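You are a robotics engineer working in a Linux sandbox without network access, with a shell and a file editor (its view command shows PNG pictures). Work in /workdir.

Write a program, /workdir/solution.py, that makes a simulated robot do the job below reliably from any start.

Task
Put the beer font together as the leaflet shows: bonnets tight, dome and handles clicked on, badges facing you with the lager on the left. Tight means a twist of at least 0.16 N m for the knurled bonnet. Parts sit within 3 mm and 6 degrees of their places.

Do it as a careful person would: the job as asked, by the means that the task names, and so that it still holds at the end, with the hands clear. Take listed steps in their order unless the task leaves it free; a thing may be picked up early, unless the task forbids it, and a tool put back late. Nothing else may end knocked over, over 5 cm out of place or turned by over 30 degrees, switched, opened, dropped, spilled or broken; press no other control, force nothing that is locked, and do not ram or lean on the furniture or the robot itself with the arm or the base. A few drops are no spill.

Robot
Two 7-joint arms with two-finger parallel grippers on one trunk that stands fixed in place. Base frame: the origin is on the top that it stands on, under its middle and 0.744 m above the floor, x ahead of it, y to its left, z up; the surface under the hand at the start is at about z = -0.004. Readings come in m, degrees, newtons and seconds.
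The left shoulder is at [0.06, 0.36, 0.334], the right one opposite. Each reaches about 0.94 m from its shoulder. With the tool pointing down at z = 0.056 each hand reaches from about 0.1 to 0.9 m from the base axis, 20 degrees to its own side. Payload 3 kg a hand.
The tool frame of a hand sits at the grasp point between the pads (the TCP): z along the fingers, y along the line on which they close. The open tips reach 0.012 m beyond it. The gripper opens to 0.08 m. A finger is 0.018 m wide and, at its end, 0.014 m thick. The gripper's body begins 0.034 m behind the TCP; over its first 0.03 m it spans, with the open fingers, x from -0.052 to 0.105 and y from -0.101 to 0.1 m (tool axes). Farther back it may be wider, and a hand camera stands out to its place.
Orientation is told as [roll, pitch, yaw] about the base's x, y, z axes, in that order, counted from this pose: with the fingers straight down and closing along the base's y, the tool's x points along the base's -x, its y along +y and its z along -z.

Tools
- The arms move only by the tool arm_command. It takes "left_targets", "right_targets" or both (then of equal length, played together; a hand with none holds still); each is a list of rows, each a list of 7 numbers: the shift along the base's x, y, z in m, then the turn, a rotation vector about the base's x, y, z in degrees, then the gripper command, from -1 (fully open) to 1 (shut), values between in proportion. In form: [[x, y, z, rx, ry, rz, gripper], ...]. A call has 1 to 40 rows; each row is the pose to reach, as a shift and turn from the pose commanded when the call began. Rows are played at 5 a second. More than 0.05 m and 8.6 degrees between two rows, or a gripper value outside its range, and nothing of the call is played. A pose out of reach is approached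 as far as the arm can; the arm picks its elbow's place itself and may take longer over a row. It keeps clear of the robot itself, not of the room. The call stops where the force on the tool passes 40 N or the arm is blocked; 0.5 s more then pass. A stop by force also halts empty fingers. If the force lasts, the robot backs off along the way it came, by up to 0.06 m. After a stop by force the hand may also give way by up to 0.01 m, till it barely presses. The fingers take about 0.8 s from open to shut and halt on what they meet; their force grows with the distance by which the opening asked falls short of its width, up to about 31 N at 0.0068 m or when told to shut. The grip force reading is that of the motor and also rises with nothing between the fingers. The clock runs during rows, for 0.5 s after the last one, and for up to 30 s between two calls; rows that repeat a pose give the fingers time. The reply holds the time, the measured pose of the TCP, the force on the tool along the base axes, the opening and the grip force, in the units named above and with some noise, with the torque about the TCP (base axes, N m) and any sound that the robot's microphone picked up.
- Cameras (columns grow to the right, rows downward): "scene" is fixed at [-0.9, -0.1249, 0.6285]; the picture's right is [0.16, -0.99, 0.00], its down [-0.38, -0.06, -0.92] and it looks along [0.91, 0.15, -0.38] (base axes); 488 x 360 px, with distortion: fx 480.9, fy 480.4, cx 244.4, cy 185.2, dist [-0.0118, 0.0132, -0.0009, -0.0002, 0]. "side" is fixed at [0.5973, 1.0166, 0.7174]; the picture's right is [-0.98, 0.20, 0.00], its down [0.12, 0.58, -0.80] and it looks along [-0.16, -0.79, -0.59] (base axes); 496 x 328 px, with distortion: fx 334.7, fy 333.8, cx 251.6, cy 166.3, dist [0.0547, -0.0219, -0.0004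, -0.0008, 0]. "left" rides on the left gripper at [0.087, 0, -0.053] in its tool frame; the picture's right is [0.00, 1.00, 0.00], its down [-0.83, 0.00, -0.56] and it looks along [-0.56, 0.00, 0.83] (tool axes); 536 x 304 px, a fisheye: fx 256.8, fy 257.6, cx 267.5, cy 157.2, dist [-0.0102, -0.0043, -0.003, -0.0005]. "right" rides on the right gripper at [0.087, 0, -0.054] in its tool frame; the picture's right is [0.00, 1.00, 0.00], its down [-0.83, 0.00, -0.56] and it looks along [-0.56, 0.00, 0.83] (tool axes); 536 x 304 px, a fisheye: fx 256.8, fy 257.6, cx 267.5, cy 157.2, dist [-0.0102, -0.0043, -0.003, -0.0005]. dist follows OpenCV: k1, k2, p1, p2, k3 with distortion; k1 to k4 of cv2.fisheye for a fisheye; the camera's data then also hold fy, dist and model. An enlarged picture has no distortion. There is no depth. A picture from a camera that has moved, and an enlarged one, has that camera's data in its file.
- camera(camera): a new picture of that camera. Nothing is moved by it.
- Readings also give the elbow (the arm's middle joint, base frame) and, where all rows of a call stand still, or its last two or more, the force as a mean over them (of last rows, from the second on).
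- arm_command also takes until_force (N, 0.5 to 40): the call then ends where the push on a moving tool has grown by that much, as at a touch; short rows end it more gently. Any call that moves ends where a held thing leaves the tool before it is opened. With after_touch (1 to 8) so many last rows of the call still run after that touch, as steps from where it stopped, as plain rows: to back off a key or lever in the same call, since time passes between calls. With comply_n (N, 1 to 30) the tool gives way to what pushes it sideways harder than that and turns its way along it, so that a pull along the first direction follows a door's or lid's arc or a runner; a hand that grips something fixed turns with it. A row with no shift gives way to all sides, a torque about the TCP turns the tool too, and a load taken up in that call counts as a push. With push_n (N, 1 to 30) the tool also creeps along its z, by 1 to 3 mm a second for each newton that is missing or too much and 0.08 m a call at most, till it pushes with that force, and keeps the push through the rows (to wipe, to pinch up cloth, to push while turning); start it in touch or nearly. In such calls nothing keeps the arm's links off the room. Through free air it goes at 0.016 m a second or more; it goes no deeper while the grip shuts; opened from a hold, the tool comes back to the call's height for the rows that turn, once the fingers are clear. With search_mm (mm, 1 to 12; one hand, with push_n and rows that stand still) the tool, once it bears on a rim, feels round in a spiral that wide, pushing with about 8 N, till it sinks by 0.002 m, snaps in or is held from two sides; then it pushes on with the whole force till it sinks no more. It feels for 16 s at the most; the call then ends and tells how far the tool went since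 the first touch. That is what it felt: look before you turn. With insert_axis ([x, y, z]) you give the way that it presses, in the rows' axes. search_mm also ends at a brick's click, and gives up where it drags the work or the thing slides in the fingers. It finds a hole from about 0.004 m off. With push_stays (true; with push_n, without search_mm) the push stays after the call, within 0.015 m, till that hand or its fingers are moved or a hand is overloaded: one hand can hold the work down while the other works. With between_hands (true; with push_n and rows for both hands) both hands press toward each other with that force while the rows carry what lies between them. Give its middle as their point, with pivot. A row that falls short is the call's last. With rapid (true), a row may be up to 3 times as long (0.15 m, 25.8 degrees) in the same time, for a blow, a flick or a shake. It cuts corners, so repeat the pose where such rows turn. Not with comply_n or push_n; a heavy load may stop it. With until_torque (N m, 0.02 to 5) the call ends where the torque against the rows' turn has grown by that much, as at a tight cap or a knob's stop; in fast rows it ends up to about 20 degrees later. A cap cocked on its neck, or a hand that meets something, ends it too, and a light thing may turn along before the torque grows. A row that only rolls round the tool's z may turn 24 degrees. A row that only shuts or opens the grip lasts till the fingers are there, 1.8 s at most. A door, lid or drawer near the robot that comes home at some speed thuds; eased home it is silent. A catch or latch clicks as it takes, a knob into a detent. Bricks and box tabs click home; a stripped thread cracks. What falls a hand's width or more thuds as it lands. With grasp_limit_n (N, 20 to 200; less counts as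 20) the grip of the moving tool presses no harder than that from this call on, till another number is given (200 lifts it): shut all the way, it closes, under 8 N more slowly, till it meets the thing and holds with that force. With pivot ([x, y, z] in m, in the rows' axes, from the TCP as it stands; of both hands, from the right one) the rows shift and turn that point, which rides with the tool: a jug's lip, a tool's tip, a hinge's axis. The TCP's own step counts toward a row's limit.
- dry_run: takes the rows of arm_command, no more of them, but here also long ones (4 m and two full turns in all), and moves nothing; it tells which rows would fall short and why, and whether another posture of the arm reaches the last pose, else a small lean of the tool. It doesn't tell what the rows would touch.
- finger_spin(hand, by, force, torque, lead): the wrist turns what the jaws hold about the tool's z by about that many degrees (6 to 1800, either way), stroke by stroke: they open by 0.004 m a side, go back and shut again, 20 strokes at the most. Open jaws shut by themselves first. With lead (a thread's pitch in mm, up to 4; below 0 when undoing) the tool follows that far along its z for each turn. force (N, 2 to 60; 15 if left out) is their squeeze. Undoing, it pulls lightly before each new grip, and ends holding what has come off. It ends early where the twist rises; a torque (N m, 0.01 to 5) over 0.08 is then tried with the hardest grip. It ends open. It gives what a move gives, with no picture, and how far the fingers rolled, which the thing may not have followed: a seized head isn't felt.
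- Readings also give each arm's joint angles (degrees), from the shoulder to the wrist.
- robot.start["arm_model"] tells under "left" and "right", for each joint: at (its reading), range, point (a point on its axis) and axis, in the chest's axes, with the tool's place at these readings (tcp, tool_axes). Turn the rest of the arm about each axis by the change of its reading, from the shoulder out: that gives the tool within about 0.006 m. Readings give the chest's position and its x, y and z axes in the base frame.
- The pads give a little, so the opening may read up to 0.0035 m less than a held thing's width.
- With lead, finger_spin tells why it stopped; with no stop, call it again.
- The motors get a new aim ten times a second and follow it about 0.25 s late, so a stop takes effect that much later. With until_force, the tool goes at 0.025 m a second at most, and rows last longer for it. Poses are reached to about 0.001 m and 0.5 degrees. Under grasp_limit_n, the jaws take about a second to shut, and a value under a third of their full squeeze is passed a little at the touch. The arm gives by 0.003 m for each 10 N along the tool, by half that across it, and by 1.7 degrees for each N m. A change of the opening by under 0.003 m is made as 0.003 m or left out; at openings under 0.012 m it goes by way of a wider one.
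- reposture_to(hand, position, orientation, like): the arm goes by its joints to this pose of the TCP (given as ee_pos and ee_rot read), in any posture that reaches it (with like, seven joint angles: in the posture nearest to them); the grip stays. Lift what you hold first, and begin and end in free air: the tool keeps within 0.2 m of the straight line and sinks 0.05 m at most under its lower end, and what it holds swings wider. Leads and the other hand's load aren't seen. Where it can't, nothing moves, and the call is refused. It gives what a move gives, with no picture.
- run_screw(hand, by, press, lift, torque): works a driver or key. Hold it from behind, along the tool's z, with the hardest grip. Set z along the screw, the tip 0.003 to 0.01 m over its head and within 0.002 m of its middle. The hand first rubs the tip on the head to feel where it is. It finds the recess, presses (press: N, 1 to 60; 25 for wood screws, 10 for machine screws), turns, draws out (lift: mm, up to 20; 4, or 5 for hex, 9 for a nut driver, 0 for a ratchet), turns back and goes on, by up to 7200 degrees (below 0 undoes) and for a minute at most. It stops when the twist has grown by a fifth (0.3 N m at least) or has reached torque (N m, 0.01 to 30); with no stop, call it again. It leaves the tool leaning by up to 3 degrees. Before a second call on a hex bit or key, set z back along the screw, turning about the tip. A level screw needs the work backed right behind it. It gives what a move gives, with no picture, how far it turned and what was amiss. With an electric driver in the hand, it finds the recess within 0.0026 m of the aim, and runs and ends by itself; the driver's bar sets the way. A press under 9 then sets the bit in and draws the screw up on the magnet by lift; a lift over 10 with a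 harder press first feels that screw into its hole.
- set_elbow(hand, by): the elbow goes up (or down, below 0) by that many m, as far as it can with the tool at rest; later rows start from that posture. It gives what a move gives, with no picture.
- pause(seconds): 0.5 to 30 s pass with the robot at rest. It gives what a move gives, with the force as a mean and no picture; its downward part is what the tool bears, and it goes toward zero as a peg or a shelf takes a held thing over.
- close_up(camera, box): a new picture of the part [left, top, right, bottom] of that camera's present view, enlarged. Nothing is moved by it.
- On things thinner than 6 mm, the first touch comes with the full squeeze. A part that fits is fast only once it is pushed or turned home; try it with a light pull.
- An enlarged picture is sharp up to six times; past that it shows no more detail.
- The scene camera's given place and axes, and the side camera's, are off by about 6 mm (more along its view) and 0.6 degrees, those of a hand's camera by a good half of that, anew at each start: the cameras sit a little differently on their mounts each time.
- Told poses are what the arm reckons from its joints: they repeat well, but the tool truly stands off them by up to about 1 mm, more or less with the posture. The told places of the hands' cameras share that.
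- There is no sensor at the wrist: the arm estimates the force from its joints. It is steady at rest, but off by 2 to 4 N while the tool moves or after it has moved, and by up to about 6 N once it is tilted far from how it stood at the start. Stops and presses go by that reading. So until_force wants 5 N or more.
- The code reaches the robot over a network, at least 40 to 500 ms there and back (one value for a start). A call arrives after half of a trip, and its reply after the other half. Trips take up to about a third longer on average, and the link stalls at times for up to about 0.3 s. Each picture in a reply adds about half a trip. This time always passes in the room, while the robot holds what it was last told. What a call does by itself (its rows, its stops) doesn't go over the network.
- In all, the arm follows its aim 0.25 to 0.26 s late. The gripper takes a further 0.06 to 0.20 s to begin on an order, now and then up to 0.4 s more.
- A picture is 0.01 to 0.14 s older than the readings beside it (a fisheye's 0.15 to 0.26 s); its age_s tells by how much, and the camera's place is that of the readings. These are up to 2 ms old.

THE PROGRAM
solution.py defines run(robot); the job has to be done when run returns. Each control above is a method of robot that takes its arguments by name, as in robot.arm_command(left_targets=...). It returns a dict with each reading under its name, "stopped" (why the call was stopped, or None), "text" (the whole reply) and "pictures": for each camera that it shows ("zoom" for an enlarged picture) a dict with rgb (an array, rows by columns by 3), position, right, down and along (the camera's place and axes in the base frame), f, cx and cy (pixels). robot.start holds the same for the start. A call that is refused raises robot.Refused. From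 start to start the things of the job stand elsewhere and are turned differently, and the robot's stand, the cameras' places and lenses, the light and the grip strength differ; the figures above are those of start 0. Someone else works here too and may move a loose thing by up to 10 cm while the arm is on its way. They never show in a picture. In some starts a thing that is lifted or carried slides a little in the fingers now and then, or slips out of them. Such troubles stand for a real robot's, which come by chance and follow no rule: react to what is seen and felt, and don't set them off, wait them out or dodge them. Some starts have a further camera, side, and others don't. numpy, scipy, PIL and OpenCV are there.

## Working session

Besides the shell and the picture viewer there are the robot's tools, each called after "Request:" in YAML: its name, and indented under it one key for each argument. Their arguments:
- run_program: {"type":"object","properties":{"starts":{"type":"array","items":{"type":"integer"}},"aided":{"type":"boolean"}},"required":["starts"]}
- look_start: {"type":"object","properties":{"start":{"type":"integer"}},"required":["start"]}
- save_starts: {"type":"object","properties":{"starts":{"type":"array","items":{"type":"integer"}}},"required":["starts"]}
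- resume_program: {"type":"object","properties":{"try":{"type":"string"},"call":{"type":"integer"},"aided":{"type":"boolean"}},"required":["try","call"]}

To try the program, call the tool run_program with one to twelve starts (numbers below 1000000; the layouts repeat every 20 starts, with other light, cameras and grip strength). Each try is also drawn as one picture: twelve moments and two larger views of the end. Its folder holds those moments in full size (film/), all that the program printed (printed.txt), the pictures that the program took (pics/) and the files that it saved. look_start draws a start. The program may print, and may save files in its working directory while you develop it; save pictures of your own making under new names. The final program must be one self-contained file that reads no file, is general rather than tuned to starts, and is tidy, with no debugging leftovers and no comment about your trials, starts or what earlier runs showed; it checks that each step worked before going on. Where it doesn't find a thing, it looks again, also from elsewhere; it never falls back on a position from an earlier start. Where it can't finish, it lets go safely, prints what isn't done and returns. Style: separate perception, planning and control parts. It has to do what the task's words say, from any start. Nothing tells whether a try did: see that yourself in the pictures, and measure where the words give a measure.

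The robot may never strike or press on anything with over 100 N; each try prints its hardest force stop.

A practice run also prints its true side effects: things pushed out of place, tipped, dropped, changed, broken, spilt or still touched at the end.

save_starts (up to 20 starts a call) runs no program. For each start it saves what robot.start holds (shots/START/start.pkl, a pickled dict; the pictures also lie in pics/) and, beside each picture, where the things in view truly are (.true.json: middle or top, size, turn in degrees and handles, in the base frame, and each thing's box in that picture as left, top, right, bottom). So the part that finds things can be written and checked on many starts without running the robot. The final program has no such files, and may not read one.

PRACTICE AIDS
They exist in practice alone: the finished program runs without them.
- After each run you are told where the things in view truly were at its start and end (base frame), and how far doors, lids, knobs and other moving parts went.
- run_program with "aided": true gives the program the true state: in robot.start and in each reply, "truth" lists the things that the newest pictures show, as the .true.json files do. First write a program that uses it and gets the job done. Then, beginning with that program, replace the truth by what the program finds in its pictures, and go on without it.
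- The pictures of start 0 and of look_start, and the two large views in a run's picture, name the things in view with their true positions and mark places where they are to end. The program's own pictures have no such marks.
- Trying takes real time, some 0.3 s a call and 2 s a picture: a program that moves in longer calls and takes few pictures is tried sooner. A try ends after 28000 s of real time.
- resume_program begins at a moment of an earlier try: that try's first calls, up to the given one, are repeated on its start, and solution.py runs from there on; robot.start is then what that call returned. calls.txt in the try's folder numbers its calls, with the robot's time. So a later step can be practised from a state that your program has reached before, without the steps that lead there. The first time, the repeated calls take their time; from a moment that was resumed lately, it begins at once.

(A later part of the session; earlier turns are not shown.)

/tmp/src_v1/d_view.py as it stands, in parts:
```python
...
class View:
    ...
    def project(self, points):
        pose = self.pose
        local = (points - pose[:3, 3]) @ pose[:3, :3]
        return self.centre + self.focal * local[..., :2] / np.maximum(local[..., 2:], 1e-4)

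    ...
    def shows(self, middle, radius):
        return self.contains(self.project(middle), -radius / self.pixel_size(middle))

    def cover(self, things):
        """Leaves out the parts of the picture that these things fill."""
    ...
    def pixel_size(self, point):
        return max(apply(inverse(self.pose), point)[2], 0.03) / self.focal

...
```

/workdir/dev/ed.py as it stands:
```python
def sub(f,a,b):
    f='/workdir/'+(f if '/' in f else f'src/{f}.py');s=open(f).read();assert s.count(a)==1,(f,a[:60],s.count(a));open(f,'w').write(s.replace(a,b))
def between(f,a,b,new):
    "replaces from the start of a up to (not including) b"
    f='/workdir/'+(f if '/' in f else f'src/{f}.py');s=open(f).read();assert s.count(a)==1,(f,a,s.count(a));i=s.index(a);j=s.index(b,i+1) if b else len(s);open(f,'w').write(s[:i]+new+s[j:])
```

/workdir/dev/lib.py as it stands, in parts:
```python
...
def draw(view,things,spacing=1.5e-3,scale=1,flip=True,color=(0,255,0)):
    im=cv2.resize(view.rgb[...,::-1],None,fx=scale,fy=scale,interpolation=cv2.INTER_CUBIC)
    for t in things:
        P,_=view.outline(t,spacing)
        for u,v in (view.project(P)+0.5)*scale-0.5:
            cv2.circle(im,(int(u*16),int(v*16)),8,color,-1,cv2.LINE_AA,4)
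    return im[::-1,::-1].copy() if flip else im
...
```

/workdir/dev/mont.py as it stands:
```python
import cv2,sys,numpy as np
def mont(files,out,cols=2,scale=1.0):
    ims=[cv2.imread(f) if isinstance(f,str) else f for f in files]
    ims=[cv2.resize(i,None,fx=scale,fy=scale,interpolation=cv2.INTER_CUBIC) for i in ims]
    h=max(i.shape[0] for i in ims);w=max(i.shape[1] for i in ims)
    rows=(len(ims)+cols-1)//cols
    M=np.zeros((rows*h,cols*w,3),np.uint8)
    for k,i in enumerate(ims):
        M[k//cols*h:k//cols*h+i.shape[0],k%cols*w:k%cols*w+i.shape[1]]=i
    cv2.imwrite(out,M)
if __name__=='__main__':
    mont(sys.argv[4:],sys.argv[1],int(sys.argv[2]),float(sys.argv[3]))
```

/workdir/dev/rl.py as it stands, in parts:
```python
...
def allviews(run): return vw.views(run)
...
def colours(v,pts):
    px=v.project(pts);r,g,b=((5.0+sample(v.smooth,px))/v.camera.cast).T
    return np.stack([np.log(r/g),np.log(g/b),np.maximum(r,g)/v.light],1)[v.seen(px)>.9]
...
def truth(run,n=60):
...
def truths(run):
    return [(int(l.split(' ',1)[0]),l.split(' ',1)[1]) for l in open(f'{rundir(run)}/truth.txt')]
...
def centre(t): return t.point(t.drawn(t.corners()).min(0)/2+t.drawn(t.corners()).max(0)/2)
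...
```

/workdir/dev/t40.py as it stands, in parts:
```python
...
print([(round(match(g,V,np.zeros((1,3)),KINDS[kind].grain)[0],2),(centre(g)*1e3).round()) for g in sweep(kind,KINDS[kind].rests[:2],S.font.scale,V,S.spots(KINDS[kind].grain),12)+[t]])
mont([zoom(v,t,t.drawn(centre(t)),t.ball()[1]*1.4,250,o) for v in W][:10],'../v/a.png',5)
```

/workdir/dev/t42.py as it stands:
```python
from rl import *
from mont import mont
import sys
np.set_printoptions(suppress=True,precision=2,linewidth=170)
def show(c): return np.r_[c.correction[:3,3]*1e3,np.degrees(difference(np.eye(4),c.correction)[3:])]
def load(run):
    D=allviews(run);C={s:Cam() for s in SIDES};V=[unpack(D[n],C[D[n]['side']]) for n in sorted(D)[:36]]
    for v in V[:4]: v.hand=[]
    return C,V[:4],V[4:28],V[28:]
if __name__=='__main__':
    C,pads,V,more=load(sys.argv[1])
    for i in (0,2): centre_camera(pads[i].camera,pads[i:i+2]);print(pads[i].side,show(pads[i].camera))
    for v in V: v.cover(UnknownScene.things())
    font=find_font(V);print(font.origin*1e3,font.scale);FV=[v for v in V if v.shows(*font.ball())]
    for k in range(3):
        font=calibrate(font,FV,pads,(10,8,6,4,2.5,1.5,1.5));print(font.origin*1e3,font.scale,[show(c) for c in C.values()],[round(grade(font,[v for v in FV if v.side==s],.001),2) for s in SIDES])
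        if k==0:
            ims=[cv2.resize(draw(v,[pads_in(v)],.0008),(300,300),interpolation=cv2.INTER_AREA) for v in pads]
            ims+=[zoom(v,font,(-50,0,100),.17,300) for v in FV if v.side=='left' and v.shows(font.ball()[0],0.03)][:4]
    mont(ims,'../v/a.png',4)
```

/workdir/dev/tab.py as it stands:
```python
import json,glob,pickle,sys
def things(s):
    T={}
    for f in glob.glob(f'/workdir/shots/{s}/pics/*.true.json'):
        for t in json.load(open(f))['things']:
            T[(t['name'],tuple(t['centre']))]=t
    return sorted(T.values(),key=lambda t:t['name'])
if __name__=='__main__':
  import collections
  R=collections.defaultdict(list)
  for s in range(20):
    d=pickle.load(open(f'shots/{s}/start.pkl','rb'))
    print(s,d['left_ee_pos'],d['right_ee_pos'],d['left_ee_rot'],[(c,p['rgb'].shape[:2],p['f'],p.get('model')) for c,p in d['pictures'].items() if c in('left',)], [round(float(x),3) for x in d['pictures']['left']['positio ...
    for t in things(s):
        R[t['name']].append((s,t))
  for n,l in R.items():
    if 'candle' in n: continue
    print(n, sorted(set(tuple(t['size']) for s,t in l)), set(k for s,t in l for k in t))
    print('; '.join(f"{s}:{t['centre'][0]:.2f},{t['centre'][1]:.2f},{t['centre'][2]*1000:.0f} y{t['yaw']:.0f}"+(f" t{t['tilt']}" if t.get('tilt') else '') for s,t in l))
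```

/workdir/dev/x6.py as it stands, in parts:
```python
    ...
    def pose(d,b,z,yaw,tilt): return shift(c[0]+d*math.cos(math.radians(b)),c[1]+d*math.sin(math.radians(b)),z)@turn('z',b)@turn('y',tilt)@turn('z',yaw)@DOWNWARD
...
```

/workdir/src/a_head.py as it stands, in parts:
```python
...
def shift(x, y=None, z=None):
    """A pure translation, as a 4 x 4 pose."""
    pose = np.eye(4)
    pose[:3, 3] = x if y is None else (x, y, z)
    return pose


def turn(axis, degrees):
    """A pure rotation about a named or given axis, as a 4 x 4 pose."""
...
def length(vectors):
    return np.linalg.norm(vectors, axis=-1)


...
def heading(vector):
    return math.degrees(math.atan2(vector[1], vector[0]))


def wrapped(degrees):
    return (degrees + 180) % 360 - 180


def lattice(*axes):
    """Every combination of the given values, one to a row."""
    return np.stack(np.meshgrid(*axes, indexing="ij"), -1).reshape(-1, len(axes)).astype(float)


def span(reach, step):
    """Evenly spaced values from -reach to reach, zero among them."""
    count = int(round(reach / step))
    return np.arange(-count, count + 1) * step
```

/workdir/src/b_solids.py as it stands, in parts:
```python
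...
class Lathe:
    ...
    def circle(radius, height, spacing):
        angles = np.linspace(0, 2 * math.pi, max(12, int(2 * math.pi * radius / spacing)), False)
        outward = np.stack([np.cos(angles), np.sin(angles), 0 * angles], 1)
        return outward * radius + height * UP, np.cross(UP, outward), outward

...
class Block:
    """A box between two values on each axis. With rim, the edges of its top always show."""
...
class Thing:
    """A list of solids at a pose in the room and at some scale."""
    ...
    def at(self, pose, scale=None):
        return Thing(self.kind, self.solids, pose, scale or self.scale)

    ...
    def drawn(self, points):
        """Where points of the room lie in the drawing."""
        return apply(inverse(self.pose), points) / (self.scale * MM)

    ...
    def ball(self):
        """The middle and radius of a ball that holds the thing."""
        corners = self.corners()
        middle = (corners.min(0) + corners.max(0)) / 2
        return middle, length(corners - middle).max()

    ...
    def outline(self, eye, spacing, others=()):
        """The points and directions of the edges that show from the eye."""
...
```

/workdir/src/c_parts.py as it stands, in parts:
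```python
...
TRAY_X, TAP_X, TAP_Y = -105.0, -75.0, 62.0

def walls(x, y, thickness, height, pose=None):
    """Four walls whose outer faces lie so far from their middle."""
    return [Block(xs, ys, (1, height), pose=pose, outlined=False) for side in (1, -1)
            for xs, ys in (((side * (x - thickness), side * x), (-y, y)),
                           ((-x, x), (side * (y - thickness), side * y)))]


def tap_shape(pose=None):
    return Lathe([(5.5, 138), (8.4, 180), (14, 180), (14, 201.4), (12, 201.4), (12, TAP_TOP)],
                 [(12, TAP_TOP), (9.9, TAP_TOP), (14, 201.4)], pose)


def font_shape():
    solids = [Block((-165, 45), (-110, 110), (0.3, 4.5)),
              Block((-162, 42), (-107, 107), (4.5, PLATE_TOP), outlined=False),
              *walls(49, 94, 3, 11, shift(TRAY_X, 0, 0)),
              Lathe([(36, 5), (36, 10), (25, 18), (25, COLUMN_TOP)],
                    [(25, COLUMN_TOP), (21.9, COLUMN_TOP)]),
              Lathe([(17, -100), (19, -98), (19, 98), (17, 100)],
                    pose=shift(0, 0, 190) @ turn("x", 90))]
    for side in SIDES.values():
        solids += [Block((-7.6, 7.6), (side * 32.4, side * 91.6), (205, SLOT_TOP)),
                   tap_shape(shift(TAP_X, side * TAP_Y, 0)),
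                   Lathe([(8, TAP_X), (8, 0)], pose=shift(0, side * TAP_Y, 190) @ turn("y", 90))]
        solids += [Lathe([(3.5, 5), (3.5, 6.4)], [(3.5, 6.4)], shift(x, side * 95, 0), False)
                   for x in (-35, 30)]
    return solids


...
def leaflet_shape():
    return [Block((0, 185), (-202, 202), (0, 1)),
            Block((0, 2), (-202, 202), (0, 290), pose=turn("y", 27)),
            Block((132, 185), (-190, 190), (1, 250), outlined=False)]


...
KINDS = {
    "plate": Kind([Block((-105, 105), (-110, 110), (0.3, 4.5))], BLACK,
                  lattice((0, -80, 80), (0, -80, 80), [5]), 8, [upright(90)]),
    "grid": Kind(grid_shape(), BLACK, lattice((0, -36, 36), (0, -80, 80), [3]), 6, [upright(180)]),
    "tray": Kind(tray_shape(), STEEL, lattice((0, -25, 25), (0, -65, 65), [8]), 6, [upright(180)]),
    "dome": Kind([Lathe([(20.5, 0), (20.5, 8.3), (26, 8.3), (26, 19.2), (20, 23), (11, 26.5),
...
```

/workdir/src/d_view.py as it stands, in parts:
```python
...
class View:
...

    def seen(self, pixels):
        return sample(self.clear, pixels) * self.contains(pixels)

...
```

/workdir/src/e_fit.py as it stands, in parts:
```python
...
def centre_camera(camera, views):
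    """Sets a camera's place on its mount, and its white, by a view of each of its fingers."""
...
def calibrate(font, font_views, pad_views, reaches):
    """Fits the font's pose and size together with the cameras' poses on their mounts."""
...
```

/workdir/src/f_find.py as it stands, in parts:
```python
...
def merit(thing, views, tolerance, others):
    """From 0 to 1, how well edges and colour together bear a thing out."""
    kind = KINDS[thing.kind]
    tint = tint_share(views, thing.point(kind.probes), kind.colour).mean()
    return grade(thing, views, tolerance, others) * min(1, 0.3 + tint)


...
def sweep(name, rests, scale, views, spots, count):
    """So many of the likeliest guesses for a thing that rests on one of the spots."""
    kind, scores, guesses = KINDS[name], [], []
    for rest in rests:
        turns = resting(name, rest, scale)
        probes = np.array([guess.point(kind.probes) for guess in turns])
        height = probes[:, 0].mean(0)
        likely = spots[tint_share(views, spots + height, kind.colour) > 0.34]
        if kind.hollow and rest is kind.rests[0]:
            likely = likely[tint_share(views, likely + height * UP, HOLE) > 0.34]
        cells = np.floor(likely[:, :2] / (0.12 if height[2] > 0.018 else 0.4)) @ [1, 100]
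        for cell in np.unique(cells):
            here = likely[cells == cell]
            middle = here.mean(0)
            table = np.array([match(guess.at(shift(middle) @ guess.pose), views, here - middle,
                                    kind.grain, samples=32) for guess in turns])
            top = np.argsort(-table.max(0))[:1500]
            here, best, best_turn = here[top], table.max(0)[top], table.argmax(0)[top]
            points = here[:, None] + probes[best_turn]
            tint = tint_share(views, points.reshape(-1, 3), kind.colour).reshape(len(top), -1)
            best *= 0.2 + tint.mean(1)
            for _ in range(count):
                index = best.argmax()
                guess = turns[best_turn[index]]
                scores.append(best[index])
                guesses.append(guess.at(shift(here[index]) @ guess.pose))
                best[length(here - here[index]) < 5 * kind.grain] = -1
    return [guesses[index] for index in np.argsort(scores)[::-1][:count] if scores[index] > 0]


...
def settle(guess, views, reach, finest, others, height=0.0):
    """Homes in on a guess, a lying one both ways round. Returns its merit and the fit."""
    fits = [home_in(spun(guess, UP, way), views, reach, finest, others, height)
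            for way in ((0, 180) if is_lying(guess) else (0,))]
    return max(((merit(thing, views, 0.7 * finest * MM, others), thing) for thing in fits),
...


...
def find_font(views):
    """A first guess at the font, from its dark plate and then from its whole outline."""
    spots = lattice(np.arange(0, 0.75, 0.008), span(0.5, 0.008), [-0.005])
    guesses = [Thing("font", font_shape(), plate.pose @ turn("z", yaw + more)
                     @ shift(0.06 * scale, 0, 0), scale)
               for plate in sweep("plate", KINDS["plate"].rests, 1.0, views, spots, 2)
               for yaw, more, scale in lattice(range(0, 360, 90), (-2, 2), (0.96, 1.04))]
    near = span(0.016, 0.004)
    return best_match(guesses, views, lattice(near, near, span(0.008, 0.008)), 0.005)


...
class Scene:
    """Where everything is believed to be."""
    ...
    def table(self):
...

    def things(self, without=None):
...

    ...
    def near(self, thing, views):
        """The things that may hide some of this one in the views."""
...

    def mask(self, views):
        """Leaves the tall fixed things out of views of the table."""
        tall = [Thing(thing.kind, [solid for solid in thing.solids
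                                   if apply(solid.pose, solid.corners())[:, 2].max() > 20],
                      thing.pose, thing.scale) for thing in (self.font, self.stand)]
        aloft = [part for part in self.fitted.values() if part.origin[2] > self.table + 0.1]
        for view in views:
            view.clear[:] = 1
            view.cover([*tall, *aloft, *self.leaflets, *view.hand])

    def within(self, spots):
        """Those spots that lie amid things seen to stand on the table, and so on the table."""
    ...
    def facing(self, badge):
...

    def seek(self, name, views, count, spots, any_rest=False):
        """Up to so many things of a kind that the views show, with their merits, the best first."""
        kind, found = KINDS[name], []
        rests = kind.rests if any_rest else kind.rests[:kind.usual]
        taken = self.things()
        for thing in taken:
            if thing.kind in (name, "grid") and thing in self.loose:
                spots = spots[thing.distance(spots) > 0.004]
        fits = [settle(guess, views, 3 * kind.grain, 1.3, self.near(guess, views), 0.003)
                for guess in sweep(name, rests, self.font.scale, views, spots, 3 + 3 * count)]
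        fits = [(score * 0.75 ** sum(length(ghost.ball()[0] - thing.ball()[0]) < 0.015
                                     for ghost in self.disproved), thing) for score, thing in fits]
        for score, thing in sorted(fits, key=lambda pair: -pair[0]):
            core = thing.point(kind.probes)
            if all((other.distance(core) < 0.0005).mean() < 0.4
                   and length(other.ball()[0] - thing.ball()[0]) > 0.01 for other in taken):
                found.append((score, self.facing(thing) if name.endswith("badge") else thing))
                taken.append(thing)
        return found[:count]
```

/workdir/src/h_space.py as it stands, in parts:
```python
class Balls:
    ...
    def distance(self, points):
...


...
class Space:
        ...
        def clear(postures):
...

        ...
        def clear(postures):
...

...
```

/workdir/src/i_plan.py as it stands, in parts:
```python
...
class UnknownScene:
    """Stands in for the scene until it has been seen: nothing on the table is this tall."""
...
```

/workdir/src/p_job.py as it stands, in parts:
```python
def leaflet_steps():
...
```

View /workdir/v/a.png

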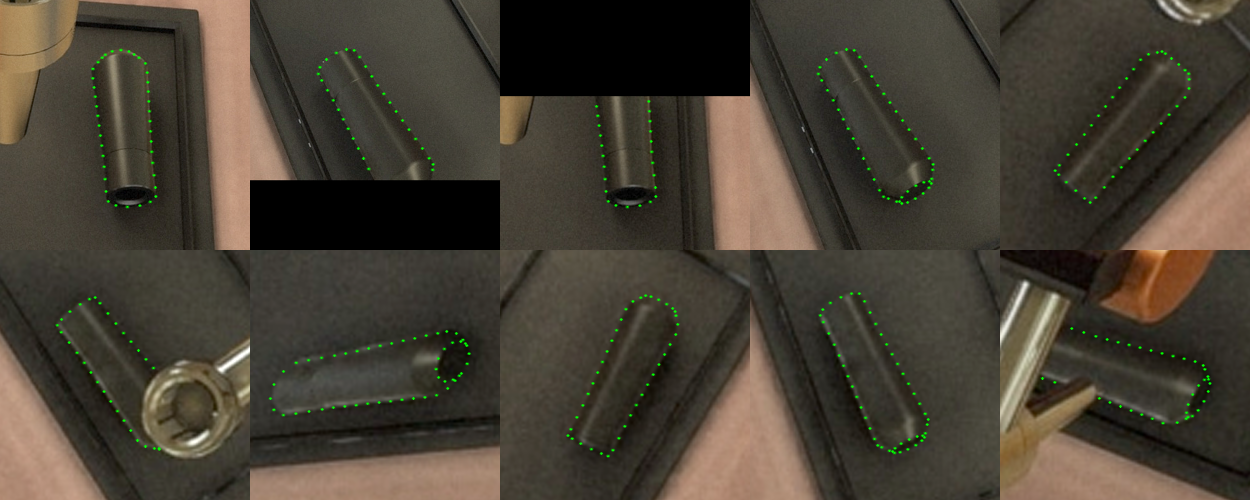

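```bash
cd /workdir/dev; python3 - <<'E'
from ed import *
sub('d_view','''    def seen(self, pixels):''','''    def cover_edges(self, things):
        """Leaves out the edges of these things, so that they do not pass for those of others."""
        for thing in things:
            points = self.outline(thing, 0.003)[0]
            for point, pixel in zip(points, self.project(points).round().astype(int)):
                cv2.circle(self.clear, pixel, round(0.0025 / self.pixel_size(point)), 0, -1)
        self.fields.clear()

    def seen(self, pixels):''')
sub('f_find','''        """Leaves the tall fixed things out of views of the table."""''','''        """Leaves the tall fixed things, and the edges of the flat ones, out of views of the table."""''')
sub('f_find','''            view.cover([*tall, *aloft, *self.leaflets, *view.hand])
''','''            view.cover([*tall, *aloft, *self.leaflets, *view.hand])
            view.cover_edges([self.font, self.stand])
''')
sub('f_find','''    """So many of the likeliest guesses for a thing that rests on one of the spots."""''','''    """The likeliest guesses for a thing that rests on one of the spots, so many for each region."""''')
sub('f_find','np.argsort(scores)[::-1][:count] if','np.argsort(scores)[::-1] if')
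sub('f_find','views, spots, 2)\n','views, spots, 2)[:2]\n')
between('f_find','''    def seek(self, name''',None,'''    def seek(self, name, views, count, spots, any_rest=False):
        """Up to so many things of a kind that the views show, with their merits, the best first."""
        kind, taken, found = KINDS[name], self.things(), []

        def has_room(thing):
            return all((other.distance(thing.point(kind.probes)) < 0.0005).mean() < 0.4
                       and length(other.ball()[0] - thing.ball()[0]) > 0.01 for other in taken)

        for thing in taken:
            if thing.kind in (name, "grid") and thing in self.loose:
                spots = spots[thing.distance(spots) > 0.004]
        guesses = sweep(name, kind.rests[:None if any_rest else kind.usual], self.font.scale,
                        views, spots, 6)
        guesses = sorted(itertools.islice(filter(has_room, guesses), 30),
                         key=lambda guess: -merit(guess, views, kind.grain, ()))
        fits = [settle(guess, views, 3 * kind.grain, 1.3, self.near(guess, views), 0.003)
                for guess in guesses[:3 + 3 * count]]
        fits = [(score * 0.75 ** sum(length(ghost.ball()[0] - thing.ball()[0]) < 0.015
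                                     for ghost in self.disproved), thing) for score, thing in fits]
        for score, thing in sorted(fits, key=lambda pair: -pair[0]):
            if has_room(thing):
                found.append((score, self.facing(thing) if name.endswith("badge") else thing))
                taken.append(thing)
        return found[:count]

''')
sub('c_parts','''def walls(x, y, thickness, height, pose=None):
    """Four walls whose outer faces lie so far from their middle."""
    return [Block(xs, ys, (1, height), pose=pose, outlined=False) for side in (1, -1)''','''def walls(x, y, thickness, height, pose=None, outlined=False):
    """Four walls whose outer faces lie so far from their middle."""
    return [Block(xs, ys, (1, height), pose=pose, outlined=outlined) for side in (1, -1)''')
sub('c_parts','''def tap_shape(pose=None):''','''def frame_shape(outlined):
    """The low frame on the font's plate in which the tray sits."""
    return walls(49, 94, 3, 11, shift(TRAY_X, 0, 0), outlined)


def tap_shape(pose=None):''')
sub('c_parts','*walls(49, 94, 3, 11, shift(TRAY_X, 0, 0)),','*frame_shape(False),')
sub('f_find','view.cover_edges([self.font, self.stand])','view.cover_edges([plate, self.stand])')
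sub('f_find','''        aloft = [''','''        plate = Thing("plate", self.font.solids[:1] + frame_shape(True), self.font.pose,
                      self.font.scale)
        aloft = [''')
E
cat > t45.py <<'E'
from t42 import *
import time
def bearings(run):
    C,pads,V,more=load(run)
    for i in (0,2): centre_camera(pads[i].camera,pads[i:i+2])
    for v in V: v.cover(UnknownScene.things())
    font=find_font(V);font=calibrate(font,[v for v in V if v.shows(*font.ball())],pads,(10,8,6,4,2.5,1.5,1.5))
    S=Scene(font,V);V+=more;t=time.time();S.mask(V);return S,V
if __name__=='__main__':
  for run in sys.argv[1:]:
    t=time.time();S,V=bearings(run);names=[s.kind for s in leaflet_steps()];T=truth(run);o=run+' '
    for name in sorted(set(names), key=list(KINDS).index):
        n=names.count(name)
        class N(int):
            def __index__(s): return 9
        F=S.seek(name,V,n+1,S.spots(KINDS[name].grain))
        S.loose+=[th for m,th in F[:n] if m>.2]
        o+=name[:4]+' '+','.join(f"{m*100:.0f}"+('' if min([length(x['centre']-centre(th)) for x in T if name in x['name']]+[1])<.005 else 'x'+(str((centre(th)[:2]*1e3).round().astype(int)) if m>.2 else '')) for m,th in F)+'; '
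    pickle.dump(S,open(f'S{int(run.split("start")[1])%20}.pkl','wb'))
    print(o,f'{time.time()-t:.0f}s',flush=True);allviews.cache_clear()
E
python3 t45.py 033_start24 033_start23 033_start22 033_start20 030_start21 030_start19 > o0.txt & python3 t45.py 030_start17 029_start18 029_start16 026_start15 026_start14 026_start13 > o1.txt; wait; cat o0.txt o1.txt
```

```text
033_start24 grid 32,3x; tray 27,22x[509 704]; dome 47,3x; lage 49; cide 50,11x; seal 74,72,8x; bonn 41,9x,9x; pist 16x,14x,14x; hand 35,23x[527 176],9x;  86s
033_start23 grid 37,2x; tray 32,19x; dome 56,5x; lage 51,14x; cide 48,6x; seal 74,68,9x; bonn 33,7x,6x; pist 44,44,18x; hand 52,24x[598 366],17x;  81s
033_start22 grid 31,17x; tray 33,13x; dome 53,3x; lage 60,15x; cide 50,4x; seal 75,72; bonn 39,35,6x; pist 55,42,34x[750 -17]; hand 45,40,13x;  82s
033_start20 grid 43,0x; tray 33,16x; dome 53,7x; lage 52,4x; cide 37; seal 75,72,3x; bonn 41,7x,5x; pist 58,15x,15x; hand 35,17x,13x;  85s
030_start21 grid 48,2x; tray 34,17x; dome 56,15x; lage 44,12x; cide 41; seal 74,72; bonn 43,36,5x; pist 57,55,15x; hand 41,33,17x;  92s
030_start19 grid 29,3x; tray 17x,13x; dome 42,7x; lage 51,2x; cide 45,2x; seal 76,75,3x; bonn 35,31,8x; pist 56,41,13x; hand 53,44,22x[756 665];  87s
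030_start17 grid 36,18x; tray 30,14x; dome 56,14x; lage 46,3x; cide 50,5x; seal 80,75,4x; bonn 44,43,6x; pist 51,37,17x; hand 55,40,14x;  79s
029_start18 grid 43,6x; tray 33,20x[106 618]; dome 51,5x; lage 45,15x; cide 51; seal 76,74; bonn 48,46,3x; pist 62,58,16x; hand 53,40;  70s
029_start16 grid 43,7x; tray 34,21x[ 502 -565]; dome 47,2x; lage 50,16x; cide 53,2x; seal 75,75; bonn 46,40,8x; pist 52,39,16x; hand 66,63,18x;  74s
026_start15 grid 47,6x; tray 36,18x; dome 50,2x; lage 53,1x; cide 49,2x; seal 74,73; bonn 56,47,12x; pist 56,40,19x; hand 51,45,8x;  74s
026_start14 grid 41,19x; tray 36,18x; dome 58,14x; lage 49,6x; cide 50,2x; seal 76,76; bonn 50,39,8x; pist 46,39,17x; hand 57,51,18x;  97s
026_start13 grid 36,5x; tray 11x,11x; dome 41,12x; lage 50,2x; cide 48,2x; seal 69,12x,11x; bonn 28,7x,6x; pist 61,46,18x; hand 45,40,21x[492 374];  82s
```

```bash
cd /workdir/dev; cat > t46.py <<'E'
from t45 import *
for run in '033_start24 033_start23 033_start22 033_start20 030_start21 030_start19 030_start17 029_start18 029_start16 026_start15 026_start14 026_start13'.split():
    n=int(run.split("start")[1])%20;S=pickle.load(open(f'S{n}.pkl','rb'))
    x=[x for k,r in truths(run)[:30] for x in eval(r) if 'leaflet' in x['name']][:1]
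    print(run,[(S.font.drawn(centre(l)).round(),round(l.scale,2)) for l in S.leaflets],[(S.font.drawn(y['centre']).round(),y['size'],round(wrapped(y['yaw']+90-heading(S.font.pose[:3,0])))) for y in x],S.font.drawn(S.rack.origin).round())
E
python3 t46.py
```

```text
033_start24 [(array([ 138., -177.,  131.]), np.float64(0.95))] [(array([239., 316., 143.]), [0.421, 0.193, 0.266], -3)] [ -17. -289.    0.]
033_start23 [(array([143.,  13., 132.]), np.float64(1.1))] [(array([191., 344., 125.]), [0.418, 0.192, 0.264], 0)] [ -23. -253.    0.]
033_start22 [(array([153., 334., 123.]), np.float64(1.03))] [(array([152., 335., 122.]), [0.416, 0.191, 0.263], -1)] [ -22. -251.    0.]
033_start20 [(array([ 137., -121.,  127.]), np.float64(0.99))] [(array([210., 361., 128.]), [0.405, 0.186, 0.256], 2)] [ -20. -268.    0.]
030_start21 [(array([200., 275., 140.]), np.float64(1.11))] [(array([196., 269., 135.]), [0.434, 0.199, 0.274], -5)] [ -21. -266.    0.]
030_start19 [(array([-171.,  518.,  131.]), np.float64(1.04))] [(array([194., 334., 124.]), [0.402, 0.184, 0.254], -3)] [ -21. -263.    0.]
030_start17 [(array([198., 324., 125.]), np.float64(1.05))] [(array([197., 324., 124.]), [0.423, 0.194, 0.267], 0)] [ -23. -250.    0.]
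029_start18 [(array([226., 335., 130.]), np.float64(1.0))] [(array([224., 335., 129.]), [0.403, 0.185, 0.255], 0)] [ -19. -273.    0.]
029_start16 [(array([238., 374., 142.]), np.float64(1.04))] [(array([237., 372., 142.]), [0.419, 0.192, 0.265], 0)] [ -17. -288.    0.]
026_start15 [(array([221., 343., 131.]), np.float64(0.95))] [(array([222., 346., 133.]), [0.393, 0.18, 0.248], -2)] [ -17. -288.    0.]
026_start14 [(array([234., 368., 135.]), np.float64(1.01))] [(array([231., 360., 129.]), [0.392, 0.18, 0.248], 1)] [ -18. -282.    0.]
026_start13 [(array([-78., 147., 143.]), np.float64(1.09))] [(array([212., 317., 128.]), [0.399, 0.183, 0.252], 0)] [ -19. -274.    0.]
```

```bash
cd /workdir/dev; cat > t47.py <<'E'
from t45 import *
import json
def quick(run):
    f=f'Q{run}.pkl';C,pads,V,more=load(run)
    if not os.path.exists(f):
        for i in (0,2): centre_camera(pads[i].camera,pads[i:i+2])
        for v in V: v.cover(UnknownScene.things())
        font=find_font(V);font=calibrate(font,[v for v in V if v.shows(*font.ball())],pads,(10,8,6,4,2.5,1.5,1.5))
        pickle.dump((font.pose,font.scale,{k:(c.correction,c.cast) for k,c in C.items()}),open(f,'wb'))
    pose,sc,cs=pickle.load(open(f,'rb'))
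    for k,c in C.items(): c.correction,c.cast=cs[k]
    font=Thing('font',font_shape(),pose,sc)
    x=[x for k,r in truths(run)[:30] for x in eval(r) if 'leaflet' in x['name']][0]
    l=Thing('leaflet',leaflet_shape(),turn('z',x['yaw']+90),x['size'][0]/.404);l=l.at(shift(x['centre']-centre(l))@l.pose)
    return font,l,pads,V,more
ALL='033_start24 033_start23 033_start22 033_start20 030_start21 030_start19 030_start17 029_start18 029_start16 026_start15 026_start14 026_start13'.split()
if __name__=='__main__':
  ims=[]
  for run in ('033_start24','033_start23','030_start19'):
    font,l,pads,V,more=quick(run);print([v.camera.cast for v in pads[::2]])
    W=sorted(V,key=lambda v:-len(v.outline(l,.01)[0]))[:5]
    ims+=[cv2.resize(draw(v,[l],.002),None,fx=.5,fy=.5,interpolation=cv2.INTER_AREA) for v in W]
    print([np.median(colours(v,l.point(lattice((5,),span(190,10),[10]))),0) for v in W])
  mont(ims,'../v/a.png',5)
E
python3 t47.py 2>&1 | grep -v -i "warn\|ret"; python3 - <<'E'
from tab import things
import numpy as np
for s in range(20):
    try: T=things(s if s<11 else 900000+s)
    except Exception as e: print(s,e);continue
    l=[x for x in T if 'leaflet' in x['name']];b=[x for x in T if 'lager' in x['name']]
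    if l and b:
        a=np.radians(b[0]['yaw']+90);d=np.subtract(l[0]['centre'],b[0]['centre'])*1e3
        print(s,round(d[0]*np.cos(a)+d[1]*np.sin(a)),round(-d[0]*np.sin(a)+d[1]*np.cos(a)),l[0]['yaw']-b[0]['yaw'],l[0]['size'][0],end=' | ')
E
```

```text
[array([1.  , 0.85, 0.61]), array([1.  , 0.75, 0.65])]
[array([-0.08, -0.1 ,  0.96]), array([-0.07, -0.09,  1.01]), array([-0.23,  0.05,  1.14]), array([-0.08, -0.11,  1.01]), array([-0.09, -0.11,  0.96])]
[array([1.  , 0.9 , 0.74]), array([0.96, 1.  , 0.99])]
[array([-0.11, -0.09,  1.05]), array([-0.11, -0.1 ,  1.1 ]), array([-0.1 , -0.07,  1.07]), array([-0.11, -0.09,  1.07]), array([0.07, 0.1 , 1.12])]
[array([1.  , 0.8 , 0.58]), array([1.  , 0.91, 0.82])]
[array([-0.06, -0.18,  1.07]), array([-0.05, -0.17,  1.07]), array([-0.06, -0.18,  1.16]), array([0.01, 0.02, 1.08]), array([-0.06, -0.18,  1.13])]
0 269 582 2.0 0.405 | 1 257 493 -5.0 0.434 | 2 222 577 -1.0 0.416 | 3 267 583 0.0 0.418 | 4 271 520 -3.0 0.421 | 5 250 550 -5.0 0.413 | 7 277 542 0.0 0.404 | 8 260 598 0.0 0.404 | 9 251 598 -1.0 0.389 | 10 264 493 1.0 0.404 | 11 226 504 -2.0 0.4 | 12 241 576 5.0 0.389 | 13 259 535 0.0 0.399 | 14 273 567 1.0 0.392 | 15 263 546 -3.0 0.393 | 16 272 573 0.0 0.419 | 18 275 552 0.0 0.403 | 19 256 562 -3.0 0.402 | 
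```

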